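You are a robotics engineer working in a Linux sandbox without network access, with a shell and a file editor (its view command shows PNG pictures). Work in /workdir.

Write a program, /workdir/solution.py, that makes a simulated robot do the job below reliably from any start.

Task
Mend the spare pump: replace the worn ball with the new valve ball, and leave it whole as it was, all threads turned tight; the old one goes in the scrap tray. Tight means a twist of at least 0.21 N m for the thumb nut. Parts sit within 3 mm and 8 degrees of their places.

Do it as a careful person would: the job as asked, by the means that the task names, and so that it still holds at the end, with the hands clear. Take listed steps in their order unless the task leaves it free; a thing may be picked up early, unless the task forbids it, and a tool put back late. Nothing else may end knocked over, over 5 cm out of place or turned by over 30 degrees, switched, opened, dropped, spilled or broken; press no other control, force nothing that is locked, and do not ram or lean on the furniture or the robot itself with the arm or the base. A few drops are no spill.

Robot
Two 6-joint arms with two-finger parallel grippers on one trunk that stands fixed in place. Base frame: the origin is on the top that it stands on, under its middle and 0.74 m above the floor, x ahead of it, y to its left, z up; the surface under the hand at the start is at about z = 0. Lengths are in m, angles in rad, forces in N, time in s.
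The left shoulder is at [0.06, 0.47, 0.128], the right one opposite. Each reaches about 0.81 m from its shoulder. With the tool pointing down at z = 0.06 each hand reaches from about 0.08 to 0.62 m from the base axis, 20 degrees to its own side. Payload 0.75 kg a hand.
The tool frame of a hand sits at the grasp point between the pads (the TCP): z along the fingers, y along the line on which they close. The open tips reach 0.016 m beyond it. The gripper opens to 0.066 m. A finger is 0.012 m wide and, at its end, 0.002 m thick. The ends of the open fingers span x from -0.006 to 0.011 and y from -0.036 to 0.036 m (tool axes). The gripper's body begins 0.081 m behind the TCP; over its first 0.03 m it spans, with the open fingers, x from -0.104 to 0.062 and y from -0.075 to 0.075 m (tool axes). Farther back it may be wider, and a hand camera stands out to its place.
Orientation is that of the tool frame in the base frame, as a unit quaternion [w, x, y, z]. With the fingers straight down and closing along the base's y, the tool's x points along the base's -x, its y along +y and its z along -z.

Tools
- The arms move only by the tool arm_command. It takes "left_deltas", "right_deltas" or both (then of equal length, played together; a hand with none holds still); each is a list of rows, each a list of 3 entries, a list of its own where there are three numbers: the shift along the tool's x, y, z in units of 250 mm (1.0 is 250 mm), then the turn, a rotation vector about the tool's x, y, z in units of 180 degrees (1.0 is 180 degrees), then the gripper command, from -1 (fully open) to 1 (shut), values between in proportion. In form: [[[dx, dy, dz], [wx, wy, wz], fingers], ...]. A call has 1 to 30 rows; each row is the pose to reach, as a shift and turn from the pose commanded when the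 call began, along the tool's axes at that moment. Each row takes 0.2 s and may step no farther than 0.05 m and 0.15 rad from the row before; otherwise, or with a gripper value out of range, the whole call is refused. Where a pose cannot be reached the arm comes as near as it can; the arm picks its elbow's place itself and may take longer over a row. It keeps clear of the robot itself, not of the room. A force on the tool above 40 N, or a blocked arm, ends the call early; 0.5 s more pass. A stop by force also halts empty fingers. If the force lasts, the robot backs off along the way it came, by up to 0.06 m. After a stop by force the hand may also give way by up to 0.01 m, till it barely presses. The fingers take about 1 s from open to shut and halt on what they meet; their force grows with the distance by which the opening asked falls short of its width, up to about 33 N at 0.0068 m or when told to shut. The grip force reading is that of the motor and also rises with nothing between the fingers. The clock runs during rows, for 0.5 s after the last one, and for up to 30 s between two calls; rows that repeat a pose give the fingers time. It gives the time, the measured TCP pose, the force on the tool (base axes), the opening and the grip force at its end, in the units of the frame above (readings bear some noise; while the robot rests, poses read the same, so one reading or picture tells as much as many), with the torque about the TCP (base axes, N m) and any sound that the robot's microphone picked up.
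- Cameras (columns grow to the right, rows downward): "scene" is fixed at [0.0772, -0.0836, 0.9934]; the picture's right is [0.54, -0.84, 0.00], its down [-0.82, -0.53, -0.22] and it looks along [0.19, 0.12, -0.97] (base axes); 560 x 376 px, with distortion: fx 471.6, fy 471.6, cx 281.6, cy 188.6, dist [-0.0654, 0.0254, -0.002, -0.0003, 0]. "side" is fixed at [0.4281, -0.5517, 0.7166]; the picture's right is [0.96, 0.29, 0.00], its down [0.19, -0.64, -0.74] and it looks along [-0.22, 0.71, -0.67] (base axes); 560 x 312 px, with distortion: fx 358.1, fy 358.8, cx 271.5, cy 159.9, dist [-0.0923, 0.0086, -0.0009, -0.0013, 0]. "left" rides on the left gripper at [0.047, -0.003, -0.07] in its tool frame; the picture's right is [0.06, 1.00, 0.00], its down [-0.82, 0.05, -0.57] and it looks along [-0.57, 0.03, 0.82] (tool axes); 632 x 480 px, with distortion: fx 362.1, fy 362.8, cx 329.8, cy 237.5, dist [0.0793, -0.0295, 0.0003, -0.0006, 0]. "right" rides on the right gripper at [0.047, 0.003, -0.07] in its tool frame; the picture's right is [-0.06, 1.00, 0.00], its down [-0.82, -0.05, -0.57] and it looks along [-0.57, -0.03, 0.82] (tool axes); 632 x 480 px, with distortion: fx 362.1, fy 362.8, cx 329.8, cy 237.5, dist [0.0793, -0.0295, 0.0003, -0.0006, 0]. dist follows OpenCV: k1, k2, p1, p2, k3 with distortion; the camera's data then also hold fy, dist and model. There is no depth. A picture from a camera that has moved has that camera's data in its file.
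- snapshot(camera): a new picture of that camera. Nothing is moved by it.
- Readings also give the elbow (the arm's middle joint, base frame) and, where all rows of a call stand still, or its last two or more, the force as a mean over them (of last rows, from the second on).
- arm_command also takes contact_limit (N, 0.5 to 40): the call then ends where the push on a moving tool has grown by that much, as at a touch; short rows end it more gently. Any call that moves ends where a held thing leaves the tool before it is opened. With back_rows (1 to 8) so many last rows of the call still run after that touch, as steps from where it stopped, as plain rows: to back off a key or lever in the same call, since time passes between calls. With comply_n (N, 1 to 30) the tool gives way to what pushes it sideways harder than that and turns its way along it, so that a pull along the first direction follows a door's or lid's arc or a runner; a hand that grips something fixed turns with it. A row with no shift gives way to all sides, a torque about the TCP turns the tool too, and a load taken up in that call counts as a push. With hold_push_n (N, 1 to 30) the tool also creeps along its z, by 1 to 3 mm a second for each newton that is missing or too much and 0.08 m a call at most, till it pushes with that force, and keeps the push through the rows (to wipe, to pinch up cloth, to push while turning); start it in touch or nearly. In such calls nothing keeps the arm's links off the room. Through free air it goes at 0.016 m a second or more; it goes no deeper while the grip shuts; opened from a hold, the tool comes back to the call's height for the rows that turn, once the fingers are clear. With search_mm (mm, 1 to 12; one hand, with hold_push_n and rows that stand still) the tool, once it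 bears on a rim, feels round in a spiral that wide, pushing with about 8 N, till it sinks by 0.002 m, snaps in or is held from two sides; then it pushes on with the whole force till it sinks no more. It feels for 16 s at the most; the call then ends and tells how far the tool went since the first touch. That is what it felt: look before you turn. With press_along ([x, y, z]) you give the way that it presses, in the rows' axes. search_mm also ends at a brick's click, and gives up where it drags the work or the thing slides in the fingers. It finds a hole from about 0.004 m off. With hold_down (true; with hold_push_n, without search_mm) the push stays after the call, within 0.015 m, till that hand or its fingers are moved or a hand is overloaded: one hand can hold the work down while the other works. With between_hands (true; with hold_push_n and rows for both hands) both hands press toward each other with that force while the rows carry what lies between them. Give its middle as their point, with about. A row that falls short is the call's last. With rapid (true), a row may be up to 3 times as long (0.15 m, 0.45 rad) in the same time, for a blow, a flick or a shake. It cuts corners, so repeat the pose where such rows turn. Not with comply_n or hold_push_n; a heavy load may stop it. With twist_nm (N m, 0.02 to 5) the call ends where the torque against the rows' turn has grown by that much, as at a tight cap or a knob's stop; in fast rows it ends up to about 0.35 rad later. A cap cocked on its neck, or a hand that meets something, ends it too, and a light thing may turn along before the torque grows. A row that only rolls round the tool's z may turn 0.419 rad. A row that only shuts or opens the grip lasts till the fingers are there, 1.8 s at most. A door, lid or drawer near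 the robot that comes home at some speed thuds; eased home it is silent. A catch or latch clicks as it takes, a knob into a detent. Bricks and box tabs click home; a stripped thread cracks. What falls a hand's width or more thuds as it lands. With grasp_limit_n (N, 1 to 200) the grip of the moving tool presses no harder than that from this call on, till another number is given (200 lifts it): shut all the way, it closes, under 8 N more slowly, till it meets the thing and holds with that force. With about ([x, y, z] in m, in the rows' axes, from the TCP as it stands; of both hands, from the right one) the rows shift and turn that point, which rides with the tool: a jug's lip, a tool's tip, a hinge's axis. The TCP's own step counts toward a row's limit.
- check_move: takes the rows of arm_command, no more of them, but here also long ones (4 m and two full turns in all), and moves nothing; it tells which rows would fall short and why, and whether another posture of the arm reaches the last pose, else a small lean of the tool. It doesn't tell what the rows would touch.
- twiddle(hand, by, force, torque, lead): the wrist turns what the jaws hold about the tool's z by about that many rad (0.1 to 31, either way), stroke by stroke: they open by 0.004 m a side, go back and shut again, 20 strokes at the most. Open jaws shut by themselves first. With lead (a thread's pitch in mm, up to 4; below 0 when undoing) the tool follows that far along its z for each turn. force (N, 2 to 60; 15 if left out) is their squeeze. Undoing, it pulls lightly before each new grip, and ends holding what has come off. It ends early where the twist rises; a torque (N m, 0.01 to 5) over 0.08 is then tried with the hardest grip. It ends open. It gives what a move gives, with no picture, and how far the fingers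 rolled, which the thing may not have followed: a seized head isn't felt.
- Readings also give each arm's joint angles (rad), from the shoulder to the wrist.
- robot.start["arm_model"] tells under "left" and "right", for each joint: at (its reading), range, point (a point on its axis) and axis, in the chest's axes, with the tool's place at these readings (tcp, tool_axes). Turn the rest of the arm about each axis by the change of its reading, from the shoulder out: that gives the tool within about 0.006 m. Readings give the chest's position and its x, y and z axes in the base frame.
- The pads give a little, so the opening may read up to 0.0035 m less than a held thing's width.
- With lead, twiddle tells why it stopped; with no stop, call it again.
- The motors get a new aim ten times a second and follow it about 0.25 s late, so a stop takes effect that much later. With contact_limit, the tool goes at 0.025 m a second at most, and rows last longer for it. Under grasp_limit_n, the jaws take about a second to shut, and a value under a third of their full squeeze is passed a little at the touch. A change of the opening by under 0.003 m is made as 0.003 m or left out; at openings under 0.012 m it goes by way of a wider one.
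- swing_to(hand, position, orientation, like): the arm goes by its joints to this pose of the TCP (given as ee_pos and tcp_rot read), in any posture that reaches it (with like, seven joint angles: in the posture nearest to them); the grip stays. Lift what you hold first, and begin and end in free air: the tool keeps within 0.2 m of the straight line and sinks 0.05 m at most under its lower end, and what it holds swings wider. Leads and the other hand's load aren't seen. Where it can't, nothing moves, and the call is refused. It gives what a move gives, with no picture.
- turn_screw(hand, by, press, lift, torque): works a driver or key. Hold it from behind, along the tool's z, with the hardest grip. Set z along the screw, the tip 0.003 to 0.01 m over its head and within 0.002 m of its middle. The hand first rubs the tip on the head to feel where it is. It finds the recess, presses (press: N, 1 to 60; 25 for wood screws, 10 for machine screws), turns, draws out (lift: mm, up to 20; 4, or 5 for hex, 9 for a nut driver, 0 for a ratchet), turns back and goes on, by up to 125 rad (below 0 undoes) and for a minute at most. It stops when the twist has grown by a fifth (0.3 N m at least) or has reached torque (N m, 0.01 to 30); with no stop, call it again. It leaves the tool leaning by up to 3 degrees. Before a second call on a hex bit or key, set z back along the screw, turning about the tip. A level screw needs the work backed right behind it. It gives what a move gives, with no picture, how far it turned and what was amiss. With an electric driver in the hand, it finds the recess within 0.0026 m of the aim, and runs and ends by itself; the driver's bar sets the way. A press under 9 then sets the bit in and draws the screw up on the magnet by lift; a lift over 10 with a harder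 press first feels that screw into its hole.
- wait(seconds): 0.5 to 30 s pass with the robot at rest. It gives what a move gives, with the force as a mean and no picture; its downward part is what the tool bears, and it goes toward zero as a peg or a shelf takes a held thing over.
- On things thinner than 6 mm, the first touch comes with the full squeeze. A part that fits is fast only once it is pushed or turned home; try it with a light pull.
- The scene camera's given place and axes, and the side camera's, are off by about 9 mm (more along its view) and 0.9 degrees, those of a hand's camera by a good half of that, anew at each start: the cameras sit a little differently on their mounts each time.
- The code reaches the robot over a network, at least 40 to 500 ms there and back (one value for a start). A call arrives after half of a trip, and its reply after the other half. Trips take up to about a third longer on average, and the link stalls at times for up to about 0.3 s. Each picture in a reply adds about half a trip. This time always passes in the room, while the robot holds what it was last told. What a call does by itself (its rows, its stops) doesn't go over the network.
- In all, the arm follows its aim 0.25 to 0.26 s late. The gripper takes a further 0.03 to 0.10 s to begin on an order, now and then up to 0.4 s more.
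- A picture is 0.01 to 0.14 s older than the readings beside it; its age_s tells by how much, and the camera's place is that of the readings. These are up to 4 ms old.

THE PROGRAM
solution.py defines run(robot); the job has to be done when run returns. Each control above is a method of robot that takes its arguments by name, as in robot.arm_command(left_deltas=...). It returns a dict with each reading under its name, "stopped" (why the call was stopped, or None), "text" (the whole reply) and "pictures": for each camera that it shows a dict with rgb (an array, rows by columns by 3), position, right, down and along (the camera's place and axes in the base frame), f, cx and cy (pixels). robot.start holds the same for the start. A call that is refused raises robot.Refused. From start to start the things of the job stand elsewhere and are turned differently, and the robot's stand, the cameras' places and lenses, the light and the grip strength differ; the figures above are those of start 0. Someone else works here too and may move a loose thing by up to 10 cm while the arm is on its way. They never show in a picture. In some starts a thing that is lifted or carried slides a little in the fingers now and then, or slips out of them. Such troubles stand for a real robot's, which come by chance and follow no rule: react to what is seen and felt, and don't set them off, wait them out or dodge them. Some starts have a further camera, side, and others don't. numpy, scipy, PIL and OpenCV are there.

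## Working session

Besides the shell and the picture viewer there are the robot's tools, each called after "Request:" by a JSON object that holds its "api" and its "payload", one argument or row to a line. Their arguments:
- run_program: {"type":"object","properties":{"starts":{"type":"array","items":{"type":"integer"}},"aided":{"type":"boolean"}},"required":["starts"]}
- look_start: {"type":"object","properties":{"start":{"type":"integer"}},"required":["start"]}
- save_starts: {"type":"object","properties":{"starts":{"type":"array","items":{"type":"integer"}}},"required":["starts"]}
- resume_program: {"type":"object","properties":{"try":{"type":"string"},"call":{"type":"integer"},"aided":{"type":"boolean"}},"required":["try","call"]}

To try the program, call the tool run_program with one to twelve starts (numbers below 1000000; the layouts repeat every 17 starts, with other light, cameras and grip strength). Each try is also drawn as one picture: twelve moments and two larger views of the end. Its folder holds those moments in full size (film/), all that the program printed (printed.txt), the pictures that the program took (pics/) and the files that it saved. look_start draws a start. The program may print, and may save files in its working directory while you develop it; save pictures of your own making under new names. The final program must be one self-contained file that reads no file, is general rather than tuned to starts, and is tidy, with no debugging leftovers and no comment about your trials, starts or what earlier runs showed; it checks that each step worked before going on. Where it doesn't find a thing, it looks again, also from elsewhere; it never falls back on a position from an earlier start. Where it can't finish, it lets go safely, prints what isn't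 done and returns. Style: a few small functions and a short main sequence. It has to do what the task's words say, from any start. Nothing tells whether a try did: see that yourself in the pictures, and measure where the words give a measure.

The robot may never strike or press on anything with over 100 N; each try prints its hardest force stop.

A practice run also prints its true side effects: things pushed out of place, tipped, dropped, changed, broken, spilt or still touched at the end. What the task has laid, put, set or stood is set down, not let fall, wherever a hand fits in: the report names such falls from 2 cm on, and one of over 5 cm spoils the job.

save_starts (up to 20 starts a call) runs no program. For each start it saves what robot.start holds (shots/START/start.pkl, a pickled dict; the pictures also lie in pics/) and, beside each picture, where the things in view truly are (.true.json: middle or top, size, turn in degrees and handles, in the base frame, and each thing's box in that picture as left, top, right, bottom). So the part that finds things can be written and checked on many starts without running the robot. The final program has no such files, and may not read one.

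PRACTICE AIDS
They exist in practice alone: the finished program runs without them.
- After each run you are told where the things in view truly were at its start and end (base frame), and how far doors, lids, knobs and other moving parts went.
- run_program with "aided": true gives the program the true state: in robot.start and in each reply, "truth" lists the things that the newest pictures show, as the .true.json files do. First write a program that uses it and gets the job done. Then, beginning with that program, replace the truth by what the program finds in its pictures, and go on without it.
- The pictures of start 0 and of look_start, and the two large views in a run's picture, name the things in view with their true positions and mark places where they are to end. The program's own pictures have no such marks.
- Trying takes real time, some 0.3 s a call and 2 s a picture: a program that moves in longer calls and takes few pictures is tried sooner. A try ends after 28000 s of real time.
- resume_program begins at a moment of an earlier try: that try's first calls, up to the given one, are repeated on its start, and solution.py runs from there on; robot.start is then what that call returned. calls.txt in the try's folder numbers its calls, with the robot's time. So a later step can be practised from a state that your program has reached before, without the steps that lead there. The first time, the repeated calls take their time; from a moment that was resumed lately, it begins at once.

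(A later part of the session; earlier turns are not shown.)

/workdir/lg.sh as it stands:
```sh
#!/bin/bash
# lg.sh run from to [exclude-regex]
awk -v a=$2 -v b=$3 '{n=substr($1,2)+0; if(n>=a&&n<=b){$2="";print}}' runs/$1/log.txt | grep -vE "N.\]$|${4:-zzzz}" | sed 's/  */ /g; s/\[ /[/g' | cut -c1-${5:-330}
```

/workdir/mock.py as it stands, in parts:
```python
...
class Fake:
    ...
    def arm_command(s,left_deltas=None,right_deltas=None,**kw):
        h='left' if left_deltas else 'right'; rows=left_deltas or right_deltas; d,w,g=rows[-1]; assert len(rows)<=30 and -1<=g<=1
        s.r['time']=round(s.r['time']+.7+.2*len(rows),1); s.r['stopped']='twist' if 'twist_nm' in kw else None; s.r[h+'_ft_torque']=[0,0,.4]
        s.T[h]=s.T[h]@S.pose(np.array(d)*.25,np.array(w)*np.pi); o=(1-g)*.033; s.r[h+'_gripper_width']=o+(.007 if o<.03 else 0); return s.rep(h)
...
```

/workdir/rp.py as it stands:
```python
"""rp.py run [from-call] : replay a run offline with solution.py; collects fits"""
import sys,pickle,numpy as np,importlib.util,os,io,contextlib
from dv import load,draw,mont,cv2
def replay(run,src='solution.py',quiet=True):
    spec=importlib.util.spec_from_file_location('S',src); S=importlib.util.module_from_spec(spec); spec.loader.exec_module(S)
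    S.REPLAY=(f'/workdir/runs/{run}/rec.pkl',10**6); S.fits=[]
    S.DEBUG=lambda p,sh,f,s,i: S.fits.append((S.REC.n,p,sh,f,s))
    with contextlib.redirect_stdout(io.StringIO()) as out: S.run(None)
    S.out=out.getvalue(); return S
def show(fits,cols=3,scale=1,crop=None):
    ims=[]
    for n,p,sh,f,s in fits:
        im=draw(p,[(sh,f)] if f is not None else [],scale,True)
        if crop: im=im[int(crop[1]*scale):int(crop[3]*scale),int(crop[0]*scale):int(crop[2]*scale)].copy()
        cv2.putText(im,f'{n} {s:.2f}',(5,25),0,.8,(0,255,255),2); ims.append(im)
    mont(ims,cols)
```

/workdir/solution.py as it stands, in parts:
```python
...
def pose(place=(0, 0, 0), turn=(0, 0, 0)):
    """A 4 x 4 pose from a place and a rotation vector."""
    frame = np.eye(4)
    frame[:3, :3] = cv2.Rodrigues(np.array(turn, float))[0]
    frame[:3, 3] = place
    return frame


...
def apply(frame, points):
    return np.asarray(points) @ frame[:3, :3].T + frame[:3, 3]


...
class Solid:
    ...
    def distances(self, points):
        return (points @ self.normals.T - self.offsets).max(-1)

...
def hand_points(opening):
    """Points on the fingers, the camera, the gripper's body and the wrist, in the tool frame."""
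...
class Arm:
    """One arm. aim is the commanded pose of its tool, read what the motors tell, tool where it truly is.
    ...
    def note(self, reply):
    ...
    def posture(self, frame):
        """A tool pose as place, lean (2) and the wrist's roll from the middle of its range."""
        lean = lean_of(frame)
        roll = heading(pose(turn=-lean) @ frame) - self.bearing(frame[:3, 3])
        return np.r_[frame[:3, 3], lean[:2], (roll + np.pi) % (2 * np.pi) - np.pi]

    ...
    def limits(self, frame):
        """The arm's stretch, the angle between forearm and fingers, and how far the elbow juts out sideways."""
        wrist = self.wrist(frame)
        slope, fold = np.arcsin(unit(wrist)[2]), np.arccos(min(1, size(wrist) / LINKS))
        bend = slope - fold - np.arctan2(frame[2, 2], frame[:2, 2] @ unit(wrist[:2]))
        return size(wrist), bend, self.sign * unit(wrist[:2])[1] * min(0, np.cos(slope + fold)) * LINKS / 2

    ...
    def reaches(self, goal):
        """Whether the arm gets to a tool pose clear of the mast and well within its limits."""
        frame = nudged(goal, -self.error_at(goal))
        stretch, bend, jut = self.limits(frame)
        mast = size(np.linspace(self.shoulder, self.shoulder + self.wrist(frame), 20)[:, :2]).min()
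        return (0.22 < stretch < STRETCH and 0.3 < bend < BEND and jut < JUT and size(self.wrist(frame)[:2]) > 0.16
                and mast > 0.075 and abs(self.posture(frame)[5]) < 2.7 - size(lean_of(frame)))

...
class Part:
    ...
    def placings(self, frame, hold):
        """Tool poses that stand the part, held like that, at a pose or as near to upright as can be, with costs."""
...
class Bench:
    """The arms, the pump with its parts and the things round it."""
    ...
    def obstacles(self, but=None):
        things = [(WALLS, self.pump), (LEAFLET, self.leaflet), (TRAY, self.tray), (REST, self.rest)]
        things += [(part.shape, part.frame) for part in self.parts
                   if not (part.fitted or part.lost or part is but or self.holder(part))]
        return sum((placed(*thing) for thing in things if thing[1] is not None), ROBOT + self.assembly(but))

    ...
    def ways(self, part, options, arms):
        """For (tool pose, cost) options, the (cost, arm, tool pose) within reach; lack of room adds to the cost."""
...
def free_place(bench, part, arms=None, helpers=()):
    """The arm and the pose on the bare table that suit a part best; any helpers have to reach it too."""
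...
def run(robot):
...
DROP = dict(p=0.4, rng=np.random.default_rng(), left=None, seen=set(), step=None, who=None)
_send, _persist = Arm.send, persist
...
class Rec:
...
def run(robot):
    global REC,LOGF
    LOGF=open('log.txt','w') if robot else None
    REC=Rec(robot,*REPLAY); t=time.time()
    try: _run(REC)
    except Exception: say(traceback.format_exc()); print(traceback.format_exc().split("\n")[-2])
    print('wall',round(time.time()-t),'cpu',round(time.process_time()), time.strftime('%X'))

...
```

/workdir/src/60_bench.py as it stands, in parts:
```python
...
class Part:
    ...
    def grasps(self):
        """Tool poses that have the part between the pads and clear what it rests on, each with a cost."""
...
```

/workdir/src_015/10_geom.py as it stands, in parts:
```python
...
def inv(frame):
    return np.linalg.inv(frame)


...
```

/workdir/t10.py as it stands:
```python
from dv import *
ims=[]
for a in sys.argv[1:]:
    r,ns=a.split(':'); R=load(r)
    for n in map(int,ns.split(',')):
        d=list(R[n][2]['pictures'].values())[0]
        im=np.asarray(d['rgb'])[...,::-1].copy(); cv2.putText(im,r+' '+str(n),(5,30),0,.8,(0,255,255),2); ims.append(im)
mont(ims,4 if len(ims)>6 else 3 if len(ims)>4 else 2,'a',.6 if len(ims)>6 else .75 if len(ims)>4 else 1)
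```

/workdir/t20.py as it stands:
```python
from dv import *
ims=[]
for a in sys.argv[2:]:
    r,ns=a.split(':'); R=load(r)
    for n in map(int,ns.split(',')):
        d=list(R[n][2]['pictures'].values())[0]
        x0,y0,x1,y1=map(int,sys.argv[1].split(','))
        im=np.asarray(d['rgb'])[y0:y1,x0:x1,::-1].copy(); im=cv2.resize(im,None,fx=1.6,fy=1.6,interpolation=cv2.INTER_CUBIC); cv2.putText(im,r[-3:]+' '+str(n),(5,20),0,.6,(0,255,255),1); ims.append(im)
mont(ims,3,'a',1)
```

```bash
cd /workdir && cat >> rp.py <<'E'
def prepare(run,src=None):
    """module ready to replay a (stress) run"""
    import re
    spec=importlib.util.spec_from_file_location('S',src or f'runs/{run}/solution.py'); S=importlib.util.module_from_spec(spec); spec.loader.exec_module(S)
    S.REPLAY=(f'/workdir/runs/{run}/rec.pkl',10**6); S.DEBUG=lambda *a:None
    L=open(f'runs/{run}/log.txt').read(); drops={int(n) for n in re.findall(r'#(\d+) \S+ DROP (?!detour)',L)}
    if hasattr(S,'_send'):
        def send(self,changes,**o):
            if S.REC.n+1 in drops:
                rows=list(S.REC.old[S.REC.n+1][1].values())[0]; self.note(self.robot.arm_command())
                self.aim=self.aim@S.pose(np.array(rows[-1][0])*.25,np.array(rows[-1][1])*np.pi)
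                return S._send(self,[np.zeros(6)])
            S._send(self,changes,**o)
        S.Arm.send=send
    return S
class Halt(BaseException): pass
def upto(run,n):
    """replay till call n is about to be made; returns module and bench"""
    S=prepare(run); B=[]; init=S.Bench.__init__
    def i2(s,r): init(s,r); B.append(s)
    S.Bench.__init__=i2; ga=S.Rec.__getattr__
    def g2(s,name):
        if s.n+1>=n: raise Halt
        return ga(s,name)
    S.Rec.__getattr__=g2
    with contextlib.redirect_stdout(io.StringIO()), contextlib.suppress(Halt): S.run(None)
    return S,B[0]
E
cat > t27.py <<'E'
from rp import *
S,b=upto('016_start106',86); arm=b.arms[0]; part=arm.load
fr=S.free_place(b,part,[arm])[1]
for c,a,t in sorted(b.ways(part,part.placings(fr,arm.hold),[arm]),key=lambda w:w[0])[:6]:
    P=S.apply(t,S.hand_points(part.open)); print(round(c),np.degrees(a.posture(t)[3:]).round(),t[:3,3],[(i,round(s.distances(P).min(),3)) for i,s in enumerate(b.obstacles(part)) if s.distances(P).min()<.01])
print(len(b.obstacles(part)))
for t,c in part.placings(fr,arm.hold): print(np.degrees(arm.posture(t)[3:]).round(),np.round(arm.limits(t),2),arm.reaches(t))
E
python3 t27.py; ls runs/016_start129/film; python3 t10.py 016_start129:524,526
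```

```text
#85 141.7 free manifold [('left', array([0.36, 0.41]), 75, np.float64(0.012))]
#85 141.7 free left nut [('left', array([0.125, 0.025]), 0, np.float64(0.001))]
358 [26. 25. 36.] [0.1221 0.0278 0.0234] [(4, np.float64(-0.008)), (6, np.float64(-0.017)), (7, np.float64(-0.025)), (11, np.float64(0.008)), (17, np.float64(-0.004)), (18, np.float64(-0.0)), (19, np.float64(0.008)), (25, np.float64(-0.005)), (28, np.float64(0.003)), (31, np.float64(-0.006))]
446 [-18.  31. 111.] [0.1215 0.0229 0.0234] [(4, np.float64(-0.008)), (6, np.float64(-0.022)), (7, np.float64(-0.026)), (10, np.float64(0.008)), (22, np.float64(0.007)), (23, np.float64(0.007)), (24, np.float64(0.01)), (25, np.float64(-0.004)), (26, np.float64(0.007)), (27, np.float64(0.008)), (28, np.float64(0.005)), (30, np.float64(0.0)), (31, np.float64(0.005))]
496 [18. 31. 51.] [0.1214 0.027  0.0234] [(4, np.float64(-0.008)), (6, np.float64(-0.025)), (7, np.float64(-0.027)), (10, np.float64(0.001)), (11, np.float64(0.008)), (15, np.float64(0.009)), (17, np.float64(-0.001)), (18, np.float64(0.0)), (19, np.float64(0.008)), (22, np.float64(0.004)), (23, np.float64(0.003)), (24, np.float64(0.005)), (25, np.float64(-0.005)), (26, np.float64(0.007)), (27, np.float64(0.007)), (28, np.float64(0.005)), (30, np.float64(-0.003)), (31, np.float64(-0.006))]
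638 [-9. 35. 96.] [0.1211 0.0239 0.0234] [(4, np.float64(-0.008)), (6, np.float64(-0.024)), (7, np.float64(-0.026)), (10, np.float64(0.008)), (11, np.float64(-0.002)), (17, np.float64(0.006)), (18, np.float64(0.002)), (19, np.float64(0.002)), (20, np.float64(0.009)), (22, np.float64(-0.004)), (23, np.float64(0.0)), (24, np.float64(0.008)), (25, np.float64(-0.004)), (26, np.float64(0.009)), (28, np.float64(0.004)), (30, np.float64(-0.006)), (31, np.float64(0.004))]
649 [10. 35. 66.] [0.121  0.026  0.0234] [(4, np.float64(-0.008)), (6, np.float64(-0.024)), (7, np.float64(-0.027)), (10, np.float64(-0.002)), (11, np.float64(0.008)), (17, np.float64(0.002)), (18, np.float64(0.002)), (19, np.float64(0.008)), (22, np.float64(0.006)), (23, np.float64(0.003)), (24, np.float64(0.003)), (25, np.float64(-0.005)), (28, np.float64(0.002)), (30, np.float64(0.001)), (31, np.float64(-0.005))]
776 [ 0. 36. 81.] [0.1209 0.0249 0.0234] [(4, np.float64(-0.008)), (6, np.float64(-0.024)), (7, np.float64(-0.023)), (10, np.float64(0.008)), (11, np.float64(0.008)), (17, np.float64(-0.005)), (18, np.float64(0.001)), (19, np.float64(0.009)), (22, np.float64(0.0)), (23, np.float64(-0.0)), (24, np.float64(0.008)), (25, np.float64(0.0)), (26, np.float64(0.008)), (28, np.float64(0.002)), (30, np.float64(-0.006)), (31, np.float64(-0.007))]
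42
[ 18. -31. -70.] [ 0.51  1.48 -0.  ] False
[ 25. -26. -55.] [ 0.53  1.65 -0.  ] False
[ 31. -18. -40.] [ 0.55  1.78 -0.  ] False
[ 35. -10. -25.] [ 0.56  1.88 -0.  ] True
[ 36.  -0. -10.] [ 0.57  1.93 -0.  ] True
[35.  9.  6.] [ 0.57  1.93 -0.  ] True
[31. 18. 21.] [ 0.56  1.89 -0.  ] True
[26. 25. 36.] [ 0.55  1.8  -0.  ] True
[18. 31. 51.] [ 0.53  1.68 -0.  ] True
[10. 35. 66.] [ 0.51  1.51 -0.  ] True
[ 0. 36. 81.] [ 0.48  1.31 -0.  ] True
[-9. 35. 96.] [ 0.46  1.08 -0.  ] True
[-18.  31. 111.] [ 0.43  0.83 -0.  ] True
[-25.  26. 126.] [ 0.4   0.59 -0.  ] False
[-31.  18. 141.] [ 0.37  0.38 -0.  ] False
[-35.  10. 156.] [ 0.35  0.23 -0.  ] False
[-36.   0. 171.] [ 0.34  0.15 -0.  ] False
[ -35.   -9. -175.] [ 0.34  0.14 -0.  ] False
[ -31.  -18. -160.] [ 0.35  0.21 -0.  ] False
[ -26.  -25. -145.] [ 0.37  0.35 -0.  ] False
[ -18.  -31. -130.] [ 0.39  0.55 -0.  ] False
[ -10.  -35. -115.] [ 0.42  0.78 -0.  ] False
[  -0.  -36. -100.] [ 0.45  1.04 -0.  ] False
[  9. -35. -85.] [ 0.48  1.27 -0.  ] False
00_0s.png
01_42s.png
02_89s.png
03_125s.png
04_204s.png
05_307s.png
06_436s.png
07_566s.png
08_688s.png
09_781s.png
10_962s.png
11_1137s.png
```

View /workdir/view/a.jpg

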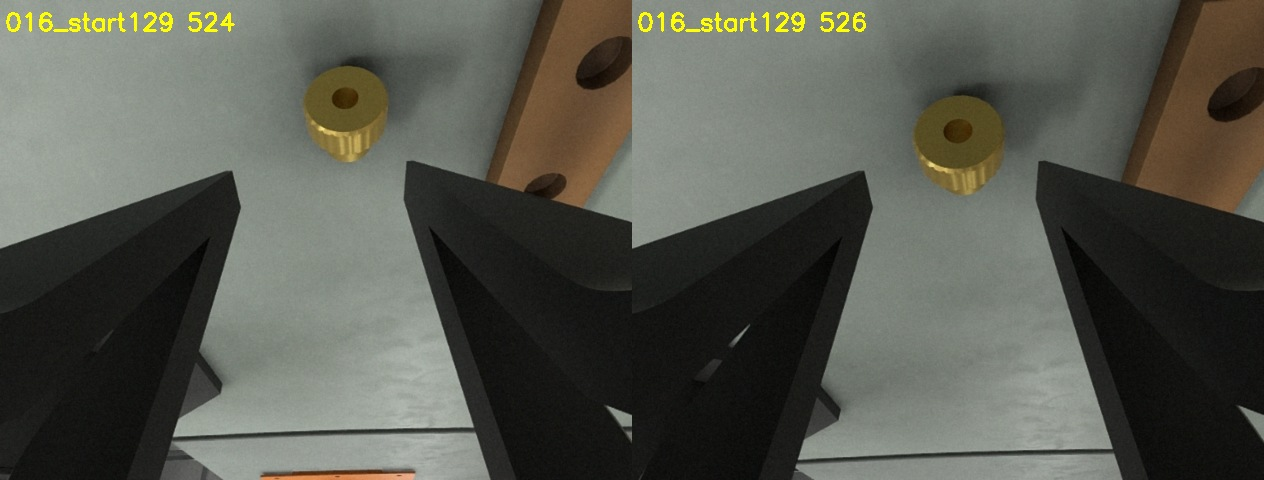

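```bash
cd /workdir && cat > t27.py <<'E'
from rp import *
S,b=upto('016_start129',530); arm=b.arms[1]; part=b.nuts[1]
t=arm.tool; print(S.inv(b.pump)@t)
H=S.hand_points(part.open); P=S.apply(t,H)
for i,s in enumerate(b.obstacles(part)):
    d=s.distances(P)
    if d.min()<.02: print(i,d.min().round(3),H[d.argmin()],S.apply(S.inv(b.pump),P[d.argmin()]))
print('stud top in tool',S.apply(S.inv(t)@b.pump,[(0,-.11,.113),(.027,-.128,.098),(-.027,-.128,.098),(0,-.068,.131)]))
for c,a,t in sorted(b.ways(part,part.grasps(),[arm]),key=lambda w:w[0])[:8]: print(round(c),np.degrees(a.posture(t)[3:]).round())
E
python3 t27.py;  ./lg.sh 016_start129 530 548 "fit|free|recogn" 170
```

```text
[[-0.0318  0.9994  0.0141  0.0018]
 [ 0.9825  0.0339 -0.1832 -0.2077]
 [-0.1836  0.0081 -0.983   0.0285]
 [ 0.      0.      0.      1.    ]]
4 -0.0 [ 0.072  0.022 -0.058] [ 0.0207 -0.1256  0.0724]
9 0.013 [ 0.062  0.    -0.111] [-0.0017 -0.1264  0.1262]
25 0.003 [ 0.062  0.025 -0.081] [ 0.0237 -0.1311  0.0969]
stud top in tool [[ 0.0805  0.0022 -0.101 ]
 [ 0.0647  0.0284 -0.0826]
 [ 0.0664 -0.0255 -0.0834]
 [ 0.1185  0.0037 -0.1264]]
38 [ -12.   -0. -133.]
41 [  -0.   -0. -133.]
46 [12.  0. 47.]
46 [  12.    0. -133.]
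51 [24.  0. 47.]
53 [ 0.  0. 47.]
58 [36.  1. 47.]
104 [-12.  -0.  47.]
#530 settle -0.3,-0.4,1.5 -0.2,0.1,-0.0 r z28.0 lag 1,2,1 f 0,1,2 tq 0.01 w 40.8
#531 settle 1.4,1.4,2.4 0.1,-0.1,0.1 r z27.1 lag -0,1,-1 f 0,1,0 tq 0.06 w 40.8
#532 settle 1.7,2.4,2.6 0.4,-0.3,0.1 r z26.9 lag -2,-2,-3 f -1,-0,-0 tq 0.04 w 40.8
#533 settle 1.8,3.2,1.2 0.7,-0.4,0.2 r z28.3 lag -3,-4,-4 f -2,-2,-0 tq 0.05 w 40.8
#534 settle -0.2,0.7,-0.5 0.4,-0.3,0.2 r z30.0 lag -3,-4,-3 f -2,-3,0 tq 0.02 w 40.8
#535 spot right nut [2.2 -227.5 9.1] tilt [-2.9 53.1] yaw 91.8 true [-1. -212. 13.] 68
#536 plan right nut right 37.4 [-12. -0. -133.]
#538 spot right nut [2.3 -227. 9. ] tilt [-2.4 53.2] yaw 91.4 true [-1. -212. 13.] 68
#540 spot right nut [1.8 -226.6 9.6] tilt [-2.7 53.2] yaw 91.7 true [-1. -212. 13.] 68
#540 settle 1.2,-1.5,-15.7 0.2,-0.3,0.4 r z60.0 lag -2,-1,2 f 0,0,2 tq -0.02 w 40.8
#541 settle 0.0,-1.3,-3.3 0.0,-0.2,0.1 r z47.6 lag -2,-0,2 f 0,1,2 tq -0.04 w 40.8
#541 settle 0.1,-3.8,-15.0 0.0,-0.2,0.1 r z47.6 lag -2,-0,2 f 0,1,2 tq -0.04 w 40.8
#542 settle 0.5,-0.2,-3.3 0.0,-0.2,-0.1 r z35.9 lag -2,-1,2 f 0,0,2 tq -0.02 w 40.8
#542 settle 0.5,-1.8,-11.1 0.0,-0.2,-0.1 r z35.9 lag -2,-1,2 f 0,0,2 tq -0.02 w 40.8
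#543 settle -0.9,-2.1,-7.0 -0.5,0.1,-0.7 r z31.8 lag -1,1,7 f -4,-6,19 tq 0.39 w 40.8
#544 settle -0.8,-1.8,1.0 -0.6,0.0,-0.5 r z31.8 lag -1,2,4 f -3,-3,13 tq 0.38 w 40.8
#545 settle -0.1,0.4,1.0 0.0,0.1,0.9 r z31.8 lag -1,1,0 f 0,0,2 tq -0.01 w 40.8
#546 spot right nut [2.4 -227.1 9.5] tilt [-2.9 53.1] yaw 91.8 true [-1. -212. 13.] 68
#547 plan right nut right 37.7 [-12. -0. -133.]
```

```bash
cd /workdir && grep -h "DROP\|MISHAP" runs/016_start128/log.txt runs/016_start130/log.txt runs/016_start111/log.txt runs/016_start117/log.txt | cut -c1-90
```

```text
#129 195.8 DROP detour 0.011228959837213406
#201 269.9 DROP detour 0.01803744637081861
#202 272.9 DROP cage [0.106 0.189 0.211]
#203 273.9 MISHAP the cage slipped out of the fingers
#252 336.8 MISHAP the fingers did not get hold of the worn ball
#265 355.3 MISHAP the fingers did not get hold of the worn ball
#277 371.8 MISHAP the fingers did not get hold of the worn ball
#298 398.9 DROP worn ball [0.216 0.028 0.222]
#299 399.9 MISHAP the worn ball slipped out of the fingers
#483 636.3 DROP detour -0.016372452753464807
#510 663.5 DROP detour 0.020456744949001876
#525 681.6 DROP manifold [0.298 0.249 0.187]
#526 682.9 MISHAP the manifold slipped out of the fingers
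#704 917.4 DROP right nut [ 0.125 -0.178  0.17 ]
#705 918.4 MISHAP the right nut slipped out of the fingers
#726 947.5 DROP detour 0.023166100995105788
#63 101.4 DROP left nut [0.284 0.063 0.171]
#64 102.4 MISHAP the left nut slipped out of the fingers
#420 517.6 DROP left nut [0.165 0.204 0.175]
#421 518.7 MISHAP the left nut slipped out of the fingers
#466 574.2 MISHAP the left nut does not sit in its place
#518 635.7 MISHAP the left nut does not sit in its place
#129 224.2 DROP detour 0.010262102967243933
#163 272.1 DROP manifold [0.174 0.053 0.166]
#164 273.3 MISHAP the manifold slipped out of the fingers
#228 354.7 DROP detour 0.021654381692127002
#320 475.9 DROP detour 0.006482399147450975
#321 478.1 DROP cage [0.036 0.207 0.072]
#322 479.3 MISHAP the cage slipped out of the fingers
#339 509.8 DROP detour -0.0005355551654442244
#340 513.3 MISHAP the cage slipped out of the fingers
#388 623.9 MISHAP the cage is not where it was put
#451 718.1 MISHAP the cage is not where it was put
#540 848.3 DROP manifold [0.336 0.309 0.077]
#541 849.5 MISHAP the manifold slipped out of the fingers
#603 926.5 MISHAP the left nut slipped out of the fingers
#706 1094.2 DROP detour 0.00635651199502377
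#61 102.8 DROP left nut [0.339 0.309 0.204]
#62 103.9 MISHAP the left nut slipped out of the fingers
#157 255.1 DROP right nut [ 0.144 -0.1    0.171]
#158 256.3 MISHAP the right nut slipped out of the fingers
#320 466.4 DROP new ball [0.241 0.08  0.219]
#321 467.5 MISHAP the new ball slipped out of the fingers
#371 533.2 DROP detour -0.008992750081526498
#372 536.0 DROP cage [ 0.085 -0.193  0.207]
#373 537.1 MISHAP the cage slipped out of the fingers
#401 580.7 MISHAP the cage is not where it was put
#452 667.4 DROP detour -0.003600865903569863
#495 712.4 DROP manifold [ 0.257 -0.278  0.184]
#496 713.5 MISHAP the manifold slipped out of the fingers
#729 1025.4 DROP right nut [ 0.151 -0.228  0.096]
#730 1026.4 MISHAP the right nut slipped out of the fingers
#805 1212.4 MISHAP the right nut slipped out of the fingers
#811 1227.4 MISHAP no hand reaches the place for the right nut
#820 1249.5 MISHAP no hand reaches the place for the right nut
#829 1271.8 MISHAP no hand reaches the place for the right nut
#838 1293.7 MISHAP no hand reaches the place for the right nut
#847 1316.5 MISHAP no hand reaches the place for the right nut
#856 1339.2 MISHAP no hand reaches the place for the right nut
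```

```bash
cd /workdir && ./lg.sh 016_start128 240 290 "fit|free|recogn|err" 150 | awk '!/settle/ || NR<16'; echo; ./lg.sh 016_start130 446 520 "fit|free|recogn|err|settle|lift" 150 | head -60
```

```text
#243 plan worn ball left 9.3 [-0. -0. 1.]
#245 spot worn ball [-0.7 -44.6 108.7] tilt [0. -0.] yaw 0.0 true [0. -44. 108.] 0
#247 spot worn ball [-0.7 -44.6 108.6] tilt [-0. -0.] yaw 0.0 true [0. -44. 108.] 0
#247 settle -1.3,-0.7,-9.5 -0.9,-0.2,0.1 l z147.1 lag 1,0,-6 f -0,-3,2 tq 0.01 w 36.3
#248 settle -1.4,-0.8,-2.5 -0.7,-0.1,0.2 l z140.1 lag 2,1,-6 f 0,-2,2 tq 0.05 w 36.3
#248 settle -1.4,-0.8,-14.5 -0.7,-0.1,0.2 l z140.1 lag 2,1,-6 f 0,-2,2 tq 0.05 w 36.3
#249 settle 0.5,-0.4,-4.0 -0.3,0.1,0.2 l z129.6 lag 1,1,-4 f 0,-2,0 tq -0.06 w 36.3
#249 settle 0.5,-0.4,-12.0 -0.3,0.1,0.2 l z129.6 lag 1,1,-4 f 0,-2,0 tq -0.06 w 36.3
#250 settle 0.3,-0.2,-5.5 0.1,0.2,-0.1 l z123.1 lag 1,1,-1 f 0,-0,2 tq 0.02 w 36.3
#251 settle 0.6,0.7,-1.3 0.0,-0.0,-0.1 l z118.9 lag 1,1,-1 f 0,-2,2 tq 0.0 w 36.3
#252 grip l z117.4 lag 1,1,-3 f 1,-1,2 tq -0.03 w 25.1
#252 MISHAP the fingers did not get hold of the worn ball
#255 plan worn ball left 9.0 [-0. 0. -29.]
#258 spot worn ball [-0.7 -44.5 108.9] tilt [-0. -0.] yaw 0.0 true [-1. -45. 108.] 0
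#260 spot worn ball [-0.5 -44.6 108.7] tilt [-0. -0.] yaw 0.0 true [-1. -45. 108.] 0
#265 grip l z116.4 lag 1,1,-3 f -1,0,2 tq 0.03 w 25.1
#265 MISHAP the fingers did not get hold of the worn ball
#269 plan worn ball left 9.3 [-0. -0. 76.]
#271 spot worn ball [-0.5 -44.9 108.7] tilt [-0. -0.] yaw 0.0 true [0. -45. 108.] 1
#273 spot worn ball [-0.5 -45. 108.5] tilt [-0. -0.] yaw 0.0 true [0. -45. 108.] 1
#277 grip l z115.8 lag 1,3,-3 f 1,-1,1 tq -0.04 w 25.7
#277 MISHAP the fingers did not get hold of the worn ball
#280 plan worn ball left 9.5 [-0. 0. -74.]
#283 spot worn ball [-0.4 -45. 108.4] tilt [-0. -0.] yaw 0.0 true [-1. -44. 108.] 1
#285 spot worn ball [-0.2 -44.9 108.4] tilt [-0. -0.] yaw 0.0 true [-1. -44. 108.] 1

#446 hold 0.0,0.1,0.0 -0.1,0.1,-0.0 [0.1743 -0.0031 -0.9847 -0.0032 0.0002 0.0282]
#446 held left nut [0.7 110. 130.2] tilt [-0.1 -0.3] yaw 30.0 true [0. 110. 154.] 180
#448 lower -0.3,0.3,-5.9 0.1,-0.3,0.2 l z153.3 lag -0,-1,-13 f 2,-2,1 tq 0.0 w 27.1
#449 lower -0.4,-0.1,-2.4 0.1,-0.2,-0.2 l z149.8 lag 0,-0,-14 f 1,-4,1 tq 0.02 w 27.1
#450 lower -0.5,0.3,-1.5 0.2,-0.1,-0.2 l z148.9 lag 0,-1,-12 f 2,-3,1 tq 0.04 w 27.1
#451 hold -0.0,-0.0,0.1 0.0,0.0,0.0 [0.1738 -0.0027 -0.9848 -0.0032 0.0002 0.0283]
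#451 held left nut [0.6 109.7 120.5] tilt [0.1 0.1] yaw 30.3 true [0. 110. 144.] 179
#452 lower -0.6,0.0,-18.3 0.1,-0.1,-0.3 l z144.7 lag 1,-1,-13 f 2,-2,1 tq 0.0 w 27.1
#453 lower -1.2,-1.3,-12.6 -0.2,0.3,0.0 l z139.0 lag 2,1,-16 f 2,-2,0 tq 0.0 w 27.1
#454 lower -0.3,-0.8,-12.6 -0.2,0.3,-0.1 l z139.0 lag 2,1,-13 f -0,-0,0 tq 0.02 w 27.1
#455 lower 0.6,1.2,-10.1 0.4,0.2,-0.0 l z136.6 lag 1,-0,-12 f 0,-2,1 tq -0.01 w 27.1
#456 lower 0.8,0.9,-9.2 0.3,0.1,-0.0 l z135.6 lag 0,-1,-10 f 1,-3,1 tq -0.03 w 27.1
#457 lower 1.0,0.5,-6.6 0.3,0.1,-0.0 l z133.0 lag -1,-1,-10 f 1,-2,0 tq 0.0 w 27.1
#458 lower 0.5,0.2,-5.2 0.3,0.1,-0.0 l z131.6 lag -1,-1,-8 f 1,-2,2 tq 0.0 w 27.1
#459 lower 0.2,0.1,-5.0 0.3,0.1,-0.0 l z131.4 lag -1,-1,-5 f 0,-0,1 tq -0.01 w 27.1
#460 lower -0.3,-0.2,-3.1 0.2,0.2,0.1 l z129.5 lag -1,-0,-4 f 2,-2,1 tq 0.01 w 27.1
#461 lower -0.5,-0.4,-0.9 0.2,0.3,0.1 l z127.3 lag -0,-0,-3 f 0,-1,0 tq 0.01 w 27.1
#463 open l z127.4 lag -1,1,-6 f -2,3,-1 tq 0.01 w 40.9
#464 plan left nut left 5.8 [-0. -0. -28.]
#466 spot left nut [0.4 112.7 93.6] tilt [0. -0.2] yaw -0.0 true [0. 110. 110.] 180
#466 MISHAP the left nut does not sit in its place
#467 plan left nut left 9.6 [-0. 0. -43.]
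#470 spot left nut [0.3 108.7 90.4] tilt [1.6 6.1] yaw 0.1 true [0. 110. 110.] 180
#472 spot left nut [1.2 109.3 87.7] tilt [2.1 6. ] yaw 0.1 true [0. 110. 110.] 180
#482 spot left nut [1.2 111.6 87.1] tilt [-0. -1.] yaw -0.0 true [0. 110. 110.] 180
#483 grip l z116.0 lag 3,1,-5 f 2,-1,5 tq 0.02 w 26.1
#491 hold -0.5,0.2,0.0 0.4,-0.1,-0.1 [-0.1364 0.0135 -0.9906 0.002 -0.0002 0.0287]
#491 plan left nut left 6.6 [-5. -6. 17.]
#493 hold 0.2,-0.0,0.3 -0.0,0.5,0.0 [-0.1459 0.013 -0.9892 0.0022 -0.0002 0.0291]
#495 hold 0.1,-0.0,-0.1 0.1,0.2,-0.0 [-0.1487 0.0147 -0.9888 0.0023 -0.0002 0.029 ]
#495 held left nut [-0.3 110.3 118. ] tilt [0.1 -0.8] yaw 60.1 true [0. 110. 142.] 179
#497 hold 0.0,-0.0,-0.1 0.1,-0.0,-0.0 [-0.1487 0.0158 -0.9888 0.0023 -0.0003 0.0289]
#497 held left nut [-0.6 110.2 117.7] tilt [-0.1 -0.2] yaw 60.0 true [-1. 110. 142.] 179
#498 lower 0.8,1.5,-17.8 0.5,0.0,-0.0 l z144.8 lag 1,-1,-20 f 3,-4,-1 tq 0.03 w 26.1
#499 lower 0.9,0.7,-17.3 0.5,0.0,0.1 l z144.3 lag 0,-1,-18 f 2,-4,0 tq 0.02 w 26.1
#500 lower 0.5,1.6,-17.0 0.7,0.0,0.2 l z144.0 lag -0,-2,-15 f 1,-2,-1 tq 0.0 w 26.1
#501 lower -0.8,-0.2,-16.1 0.4,0.3,-0.4 l z143.1 lag 1,-2,-13 f 2,-2,1 tq 0.0 w 26.1
#502 lower -0.1,-1.0,-12.8 0.3,0.2,-0.2 l z139.8 lag 1,-1,-13 f 1,-2,-1 tq 0.01 w 26.1
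#503 lower 0.7,-1.0,-12.1 0.3,0.1,0.2 l z139.1 lag -0,0,-11 f -1,1,-0 tq -0.01 w 26.1
#504 lower -0.3,-1.0,-12.4 0.4,0.4,0.1 l z139.4 lag 0,1,-8 f 1,-0,0 tq -0.01 w 26.1
#505 lower -0.8,-0.4,-12.0 0.4,0.5,0.1 l z139.0 lag 1,1,-5 f -0,-1,0 tq -0.01 w 26.1
#506 lower -0.4,-0.3,-11.2 0.5,0.4,0.1 l z138.2 lag 1,2,-3 f -1,0,0 tq -0.02 w 26.1
#507 lower -0.5,0.0,-9.2 0.5,0.4,-0.4 l z136.2 lag 1,2,-2 f -0,0,1 tq -0.02 w 26.1
#508 lower 0.6,0.4,-6.1 0.2,0.1,-0.3 l z133.1 lag 0,1,-2 f 0,-0,1 tq 0.01 w 26.1
#509 lower 0.8,0.4,-3.9 0.2,0.1,-0.0 l z130.9 lag -0,1,-1 f 0,1,5 tq 0.0 w 26.1
#510 lower 0.4,-0.2,-0.1 -0.1,0.2,-0.0 l z127.1 lag -1,1,-2 f -0,-0,1 tq 0.04 w 26.1
#512 open l z126.4 lag -0,2,-5 f -0,3,-1 tq -0.02 w 41.3
#513 plan left nut left 6.2 [-0. 0. -43.]
#515 spot left nut [1.1 110.7 122.6] tilt [-1.6 -1.1] yaw 0.0 true [0. 110. 110.] 180
#515 plan left nut left 84.8 [-9. -35. 47.]
#518 spot left nut [-3.7 109.8 121.4] tilt [0.6 0.6] yaw -0.0 true [0. 110. 110.] 180
#518 MISHAP the left nut does not sit in its place
#519 plan left nut left 85.3 [-31. -18. 2.]
```

```bash
cd /workdir && ./lg.sh 016_start130 421 446 "free|err|settle|lift|lower" 150 | awk '/fit/{if($4>m[$1])m[$1]=$4; next}{print $0, m[$1]}'; python3 - <<'E'
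import glob,re
o=[]
for f in sorted(glob.glob('/workdir/runs/01[3-6]*/log.txt')):
    name=None
    for l in open(f):
        m=re.match(r'#(\d+) \S+ plan (.*) (left|right) (\S+)',l)
        if m: name=m[2]
        m=re.match(r'#(\d+) \S+ grip . z(\S+) .* w (\S+)',l)
        if m and name=='worn ball' and float(m[2])>100: o.append((float(m[2]),float(m[3])))
print(sorted(o))
E
python3 t20.py 180,20,480,290 016_start130:428,430,466,470 016_start128:247,260 || grep snapshot runs/016_start130/calls.txt | awk '$1>420&&$1<447' | xargs
```

```text
#421 MISHAP the left nut slipped out of the fingers 
#425 recognised left nut 0.9125 0.91
#425 found left nut [-128.2 310.4 15.7] tilt [1.2 1.9] yaw -0.9 true [-134. 309. 12.] 180 0.91
#425 plan left nut left 77.2 [-18. 31. 95.] 0.91
#427 recognised left nut 0.7848101265822784 0.78
#427 spot left nut [-124.5 318.3 -17.8] tilt [-1.2 -1. ] yaw -0.9 true [-134. 309. 12.] 180 0.82
#427 plan left nut left 8.2 [10. -6. -55.] 0.82
#430 spot left nut [-130.9 311.7 -13.7] tilt [-0.2 -0.8] yaw -0.9 true [-134. 309. 12.] 180 0.68
#432 spot left nut [-130.5 311.1 -14.7] tilt [0.8 0.4] yaw -0.9 true [-134. 309. 12.] 180 0.73
#439 spot left nut [-129.7 312.1 -14.3] tilt [1.2 -0.4] yaw -0.9 true [-134. 309. 12.] 180 0.74
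#440 grip l z13.7 lag 0,-1,-2 f 1,-3,3 tq -0.02 w 27.1 
#441 hold -0.0,-0.0,0.1 0.4,0.0,0.1 [0.178 0.0104 -0.984 -0.0032 -0.0001 0.0279] 0.72
#441 plan left nut left 7.0 [10. -1. -28.] 0.72
#443 hold 0.0,0.3,0.3 -0.6,0.1,-0.1 [0.176 -0.0006 -0.9844 -0.0032 0.0002 0.0282] 0.7
#446 hold 0.0,0.1,0.0 -0.1,0.1,-0.0 [0.1743 -0.0031 -0.9847 -0.0032 0.0002 0.0282] 0.7
#446 held left nut [0.7 110. 130.2] tilt [-0.1 -0.3] yaw 30.0 true [0. 110. 154.] 180 0.9
[(113.7, 19.6), (115.5, 19.6), (115.8, 25.7), (116.1, 19.8), (116.4, 25.1), (116.8, 19.5), (116.8, 19.6), (116.8, 19.7), (117.0, 19.5), (117.1, 19.4), (117.2, 19.5), (117.2, 19.8), (117.4, 19.5), (117.4, 19.8), (117.4, 25.1), (117.6, 19.4), (117.7, 19.8), (117.7, 19.8), (117.8, 19.6), (118.1, 19.5), (118.2, 19.8), (118.3, 19.5), (118.4, 19.5), (118.4, 19.5), (118.4, 19.6), (118.4, 19.6), (118.4, 19.6), (118.6, 19.4), (118.6, 19.4), (118.6, 19.4), (118.7, 19.4), (118.7, 19.5), (118.8, 19.6), (119.0, 19.5), (119.0, 19.6), (119.2, 19.5), (120.0, 19.5), (120.9, 19.6), (121.9, 19.5)]
423 521.8 s snapshot 425 525.9 s snapshot 427 533.0 s snapshot 430 543.2 s snapshot 432 544.4 s snapshot 439 549.5 s snapshot 441 551.0 s snapshot 443 555.0 s snapshot 446 557.1 s snapshotTraceback (most recent call last):
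  File "/workdir/t20.py", line 6, in <module>
    d=list(R[n][2]['pictures'].values())[0]
      ~~~~~~~~~~~~~~~~~~~~~~~~~~~~~~~~~~^^^
IndexError: list index out of range
```

```bash
cd /workdir && python3 t20.py 180,20,480,290 016_start130:427,430,441,466 016_start128:247,260
```

```text
(no output)
```

View /workdir/view/a.jpg

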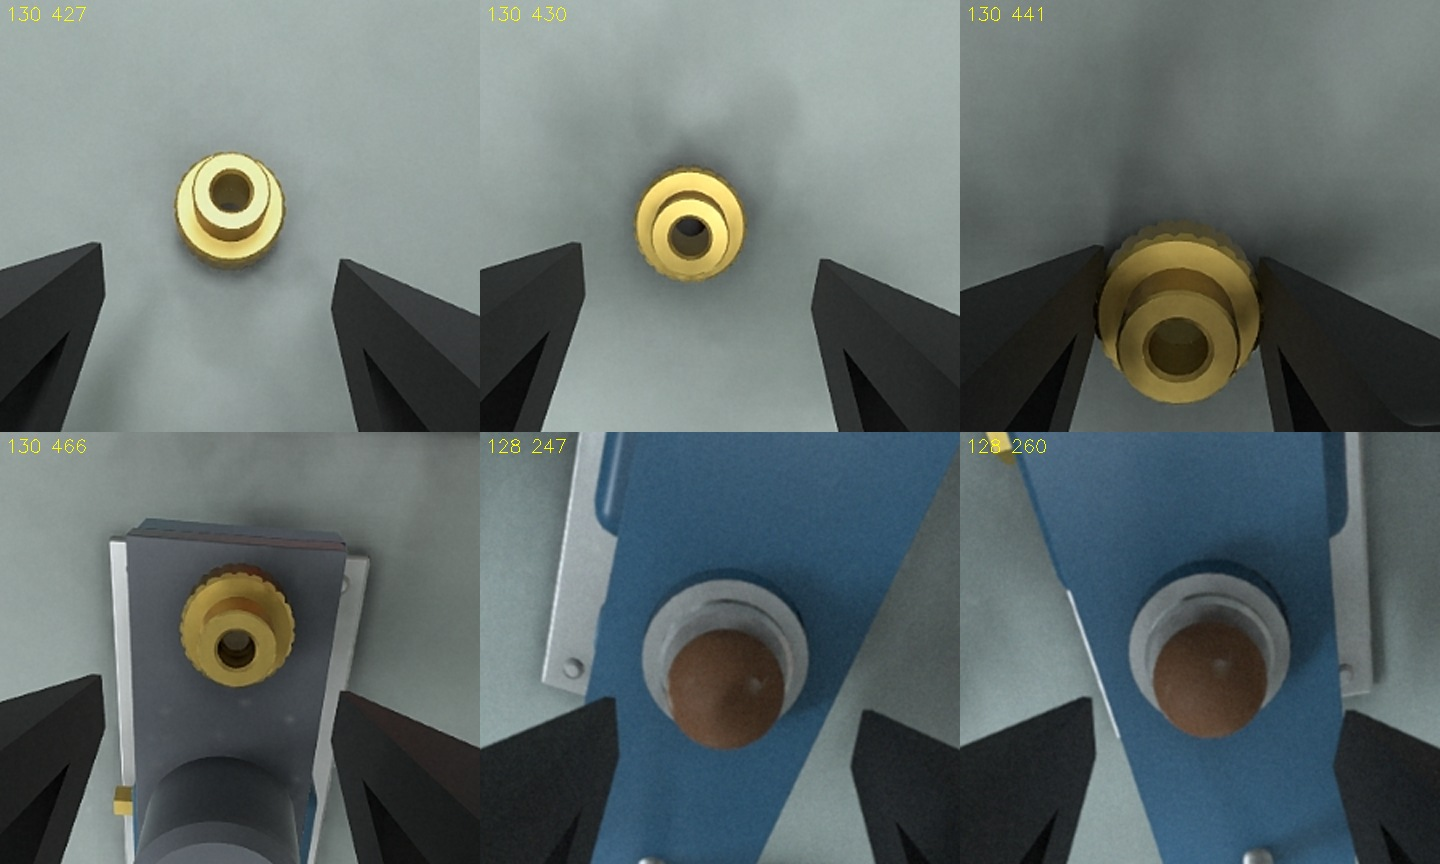

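```bash
cd /workdir && export OMP_NUM_THREADS=1 OPENBLAS_NUM_THREADS=1; time (ls -d runs/016* | xargs -P2 -n1 python3 t19.py)
```

```text
016_start106 7 92 92 #92 146.5 free left nut [('left', array([0.125, 0.025]), 0, np.float64(0.001))]
016_start110 61 634 634 The pump is mended.
016_start111 103 818 818 The pump is mended.
016_start117 141 858 858 Stopped: a step failed again and again. Not done: screw on the right nut; screw on the left nut.
016_start118 94 790 790 The pump is mended.
016_start126 45 348 348 #348 491.5 arm_command ["right hand out of reach, approached as far as the arm can: row 1 (row 1: th
016_start121 68 667 667 The pump is mended.
016_start127 78 713 713 The pump is mended.
016_start129 134 924 924 Stopped: a step failed again and again. Not done: screw on the right nut; screw on the left nut.
016_start128 99 838 838 The pump is mended.
016_start131 61 650 650 The pump is mended.
016_start130 79 802 802 The pump is mended.
real	7m14.892s
user	13m42.246s
sys	0m27.695s
```

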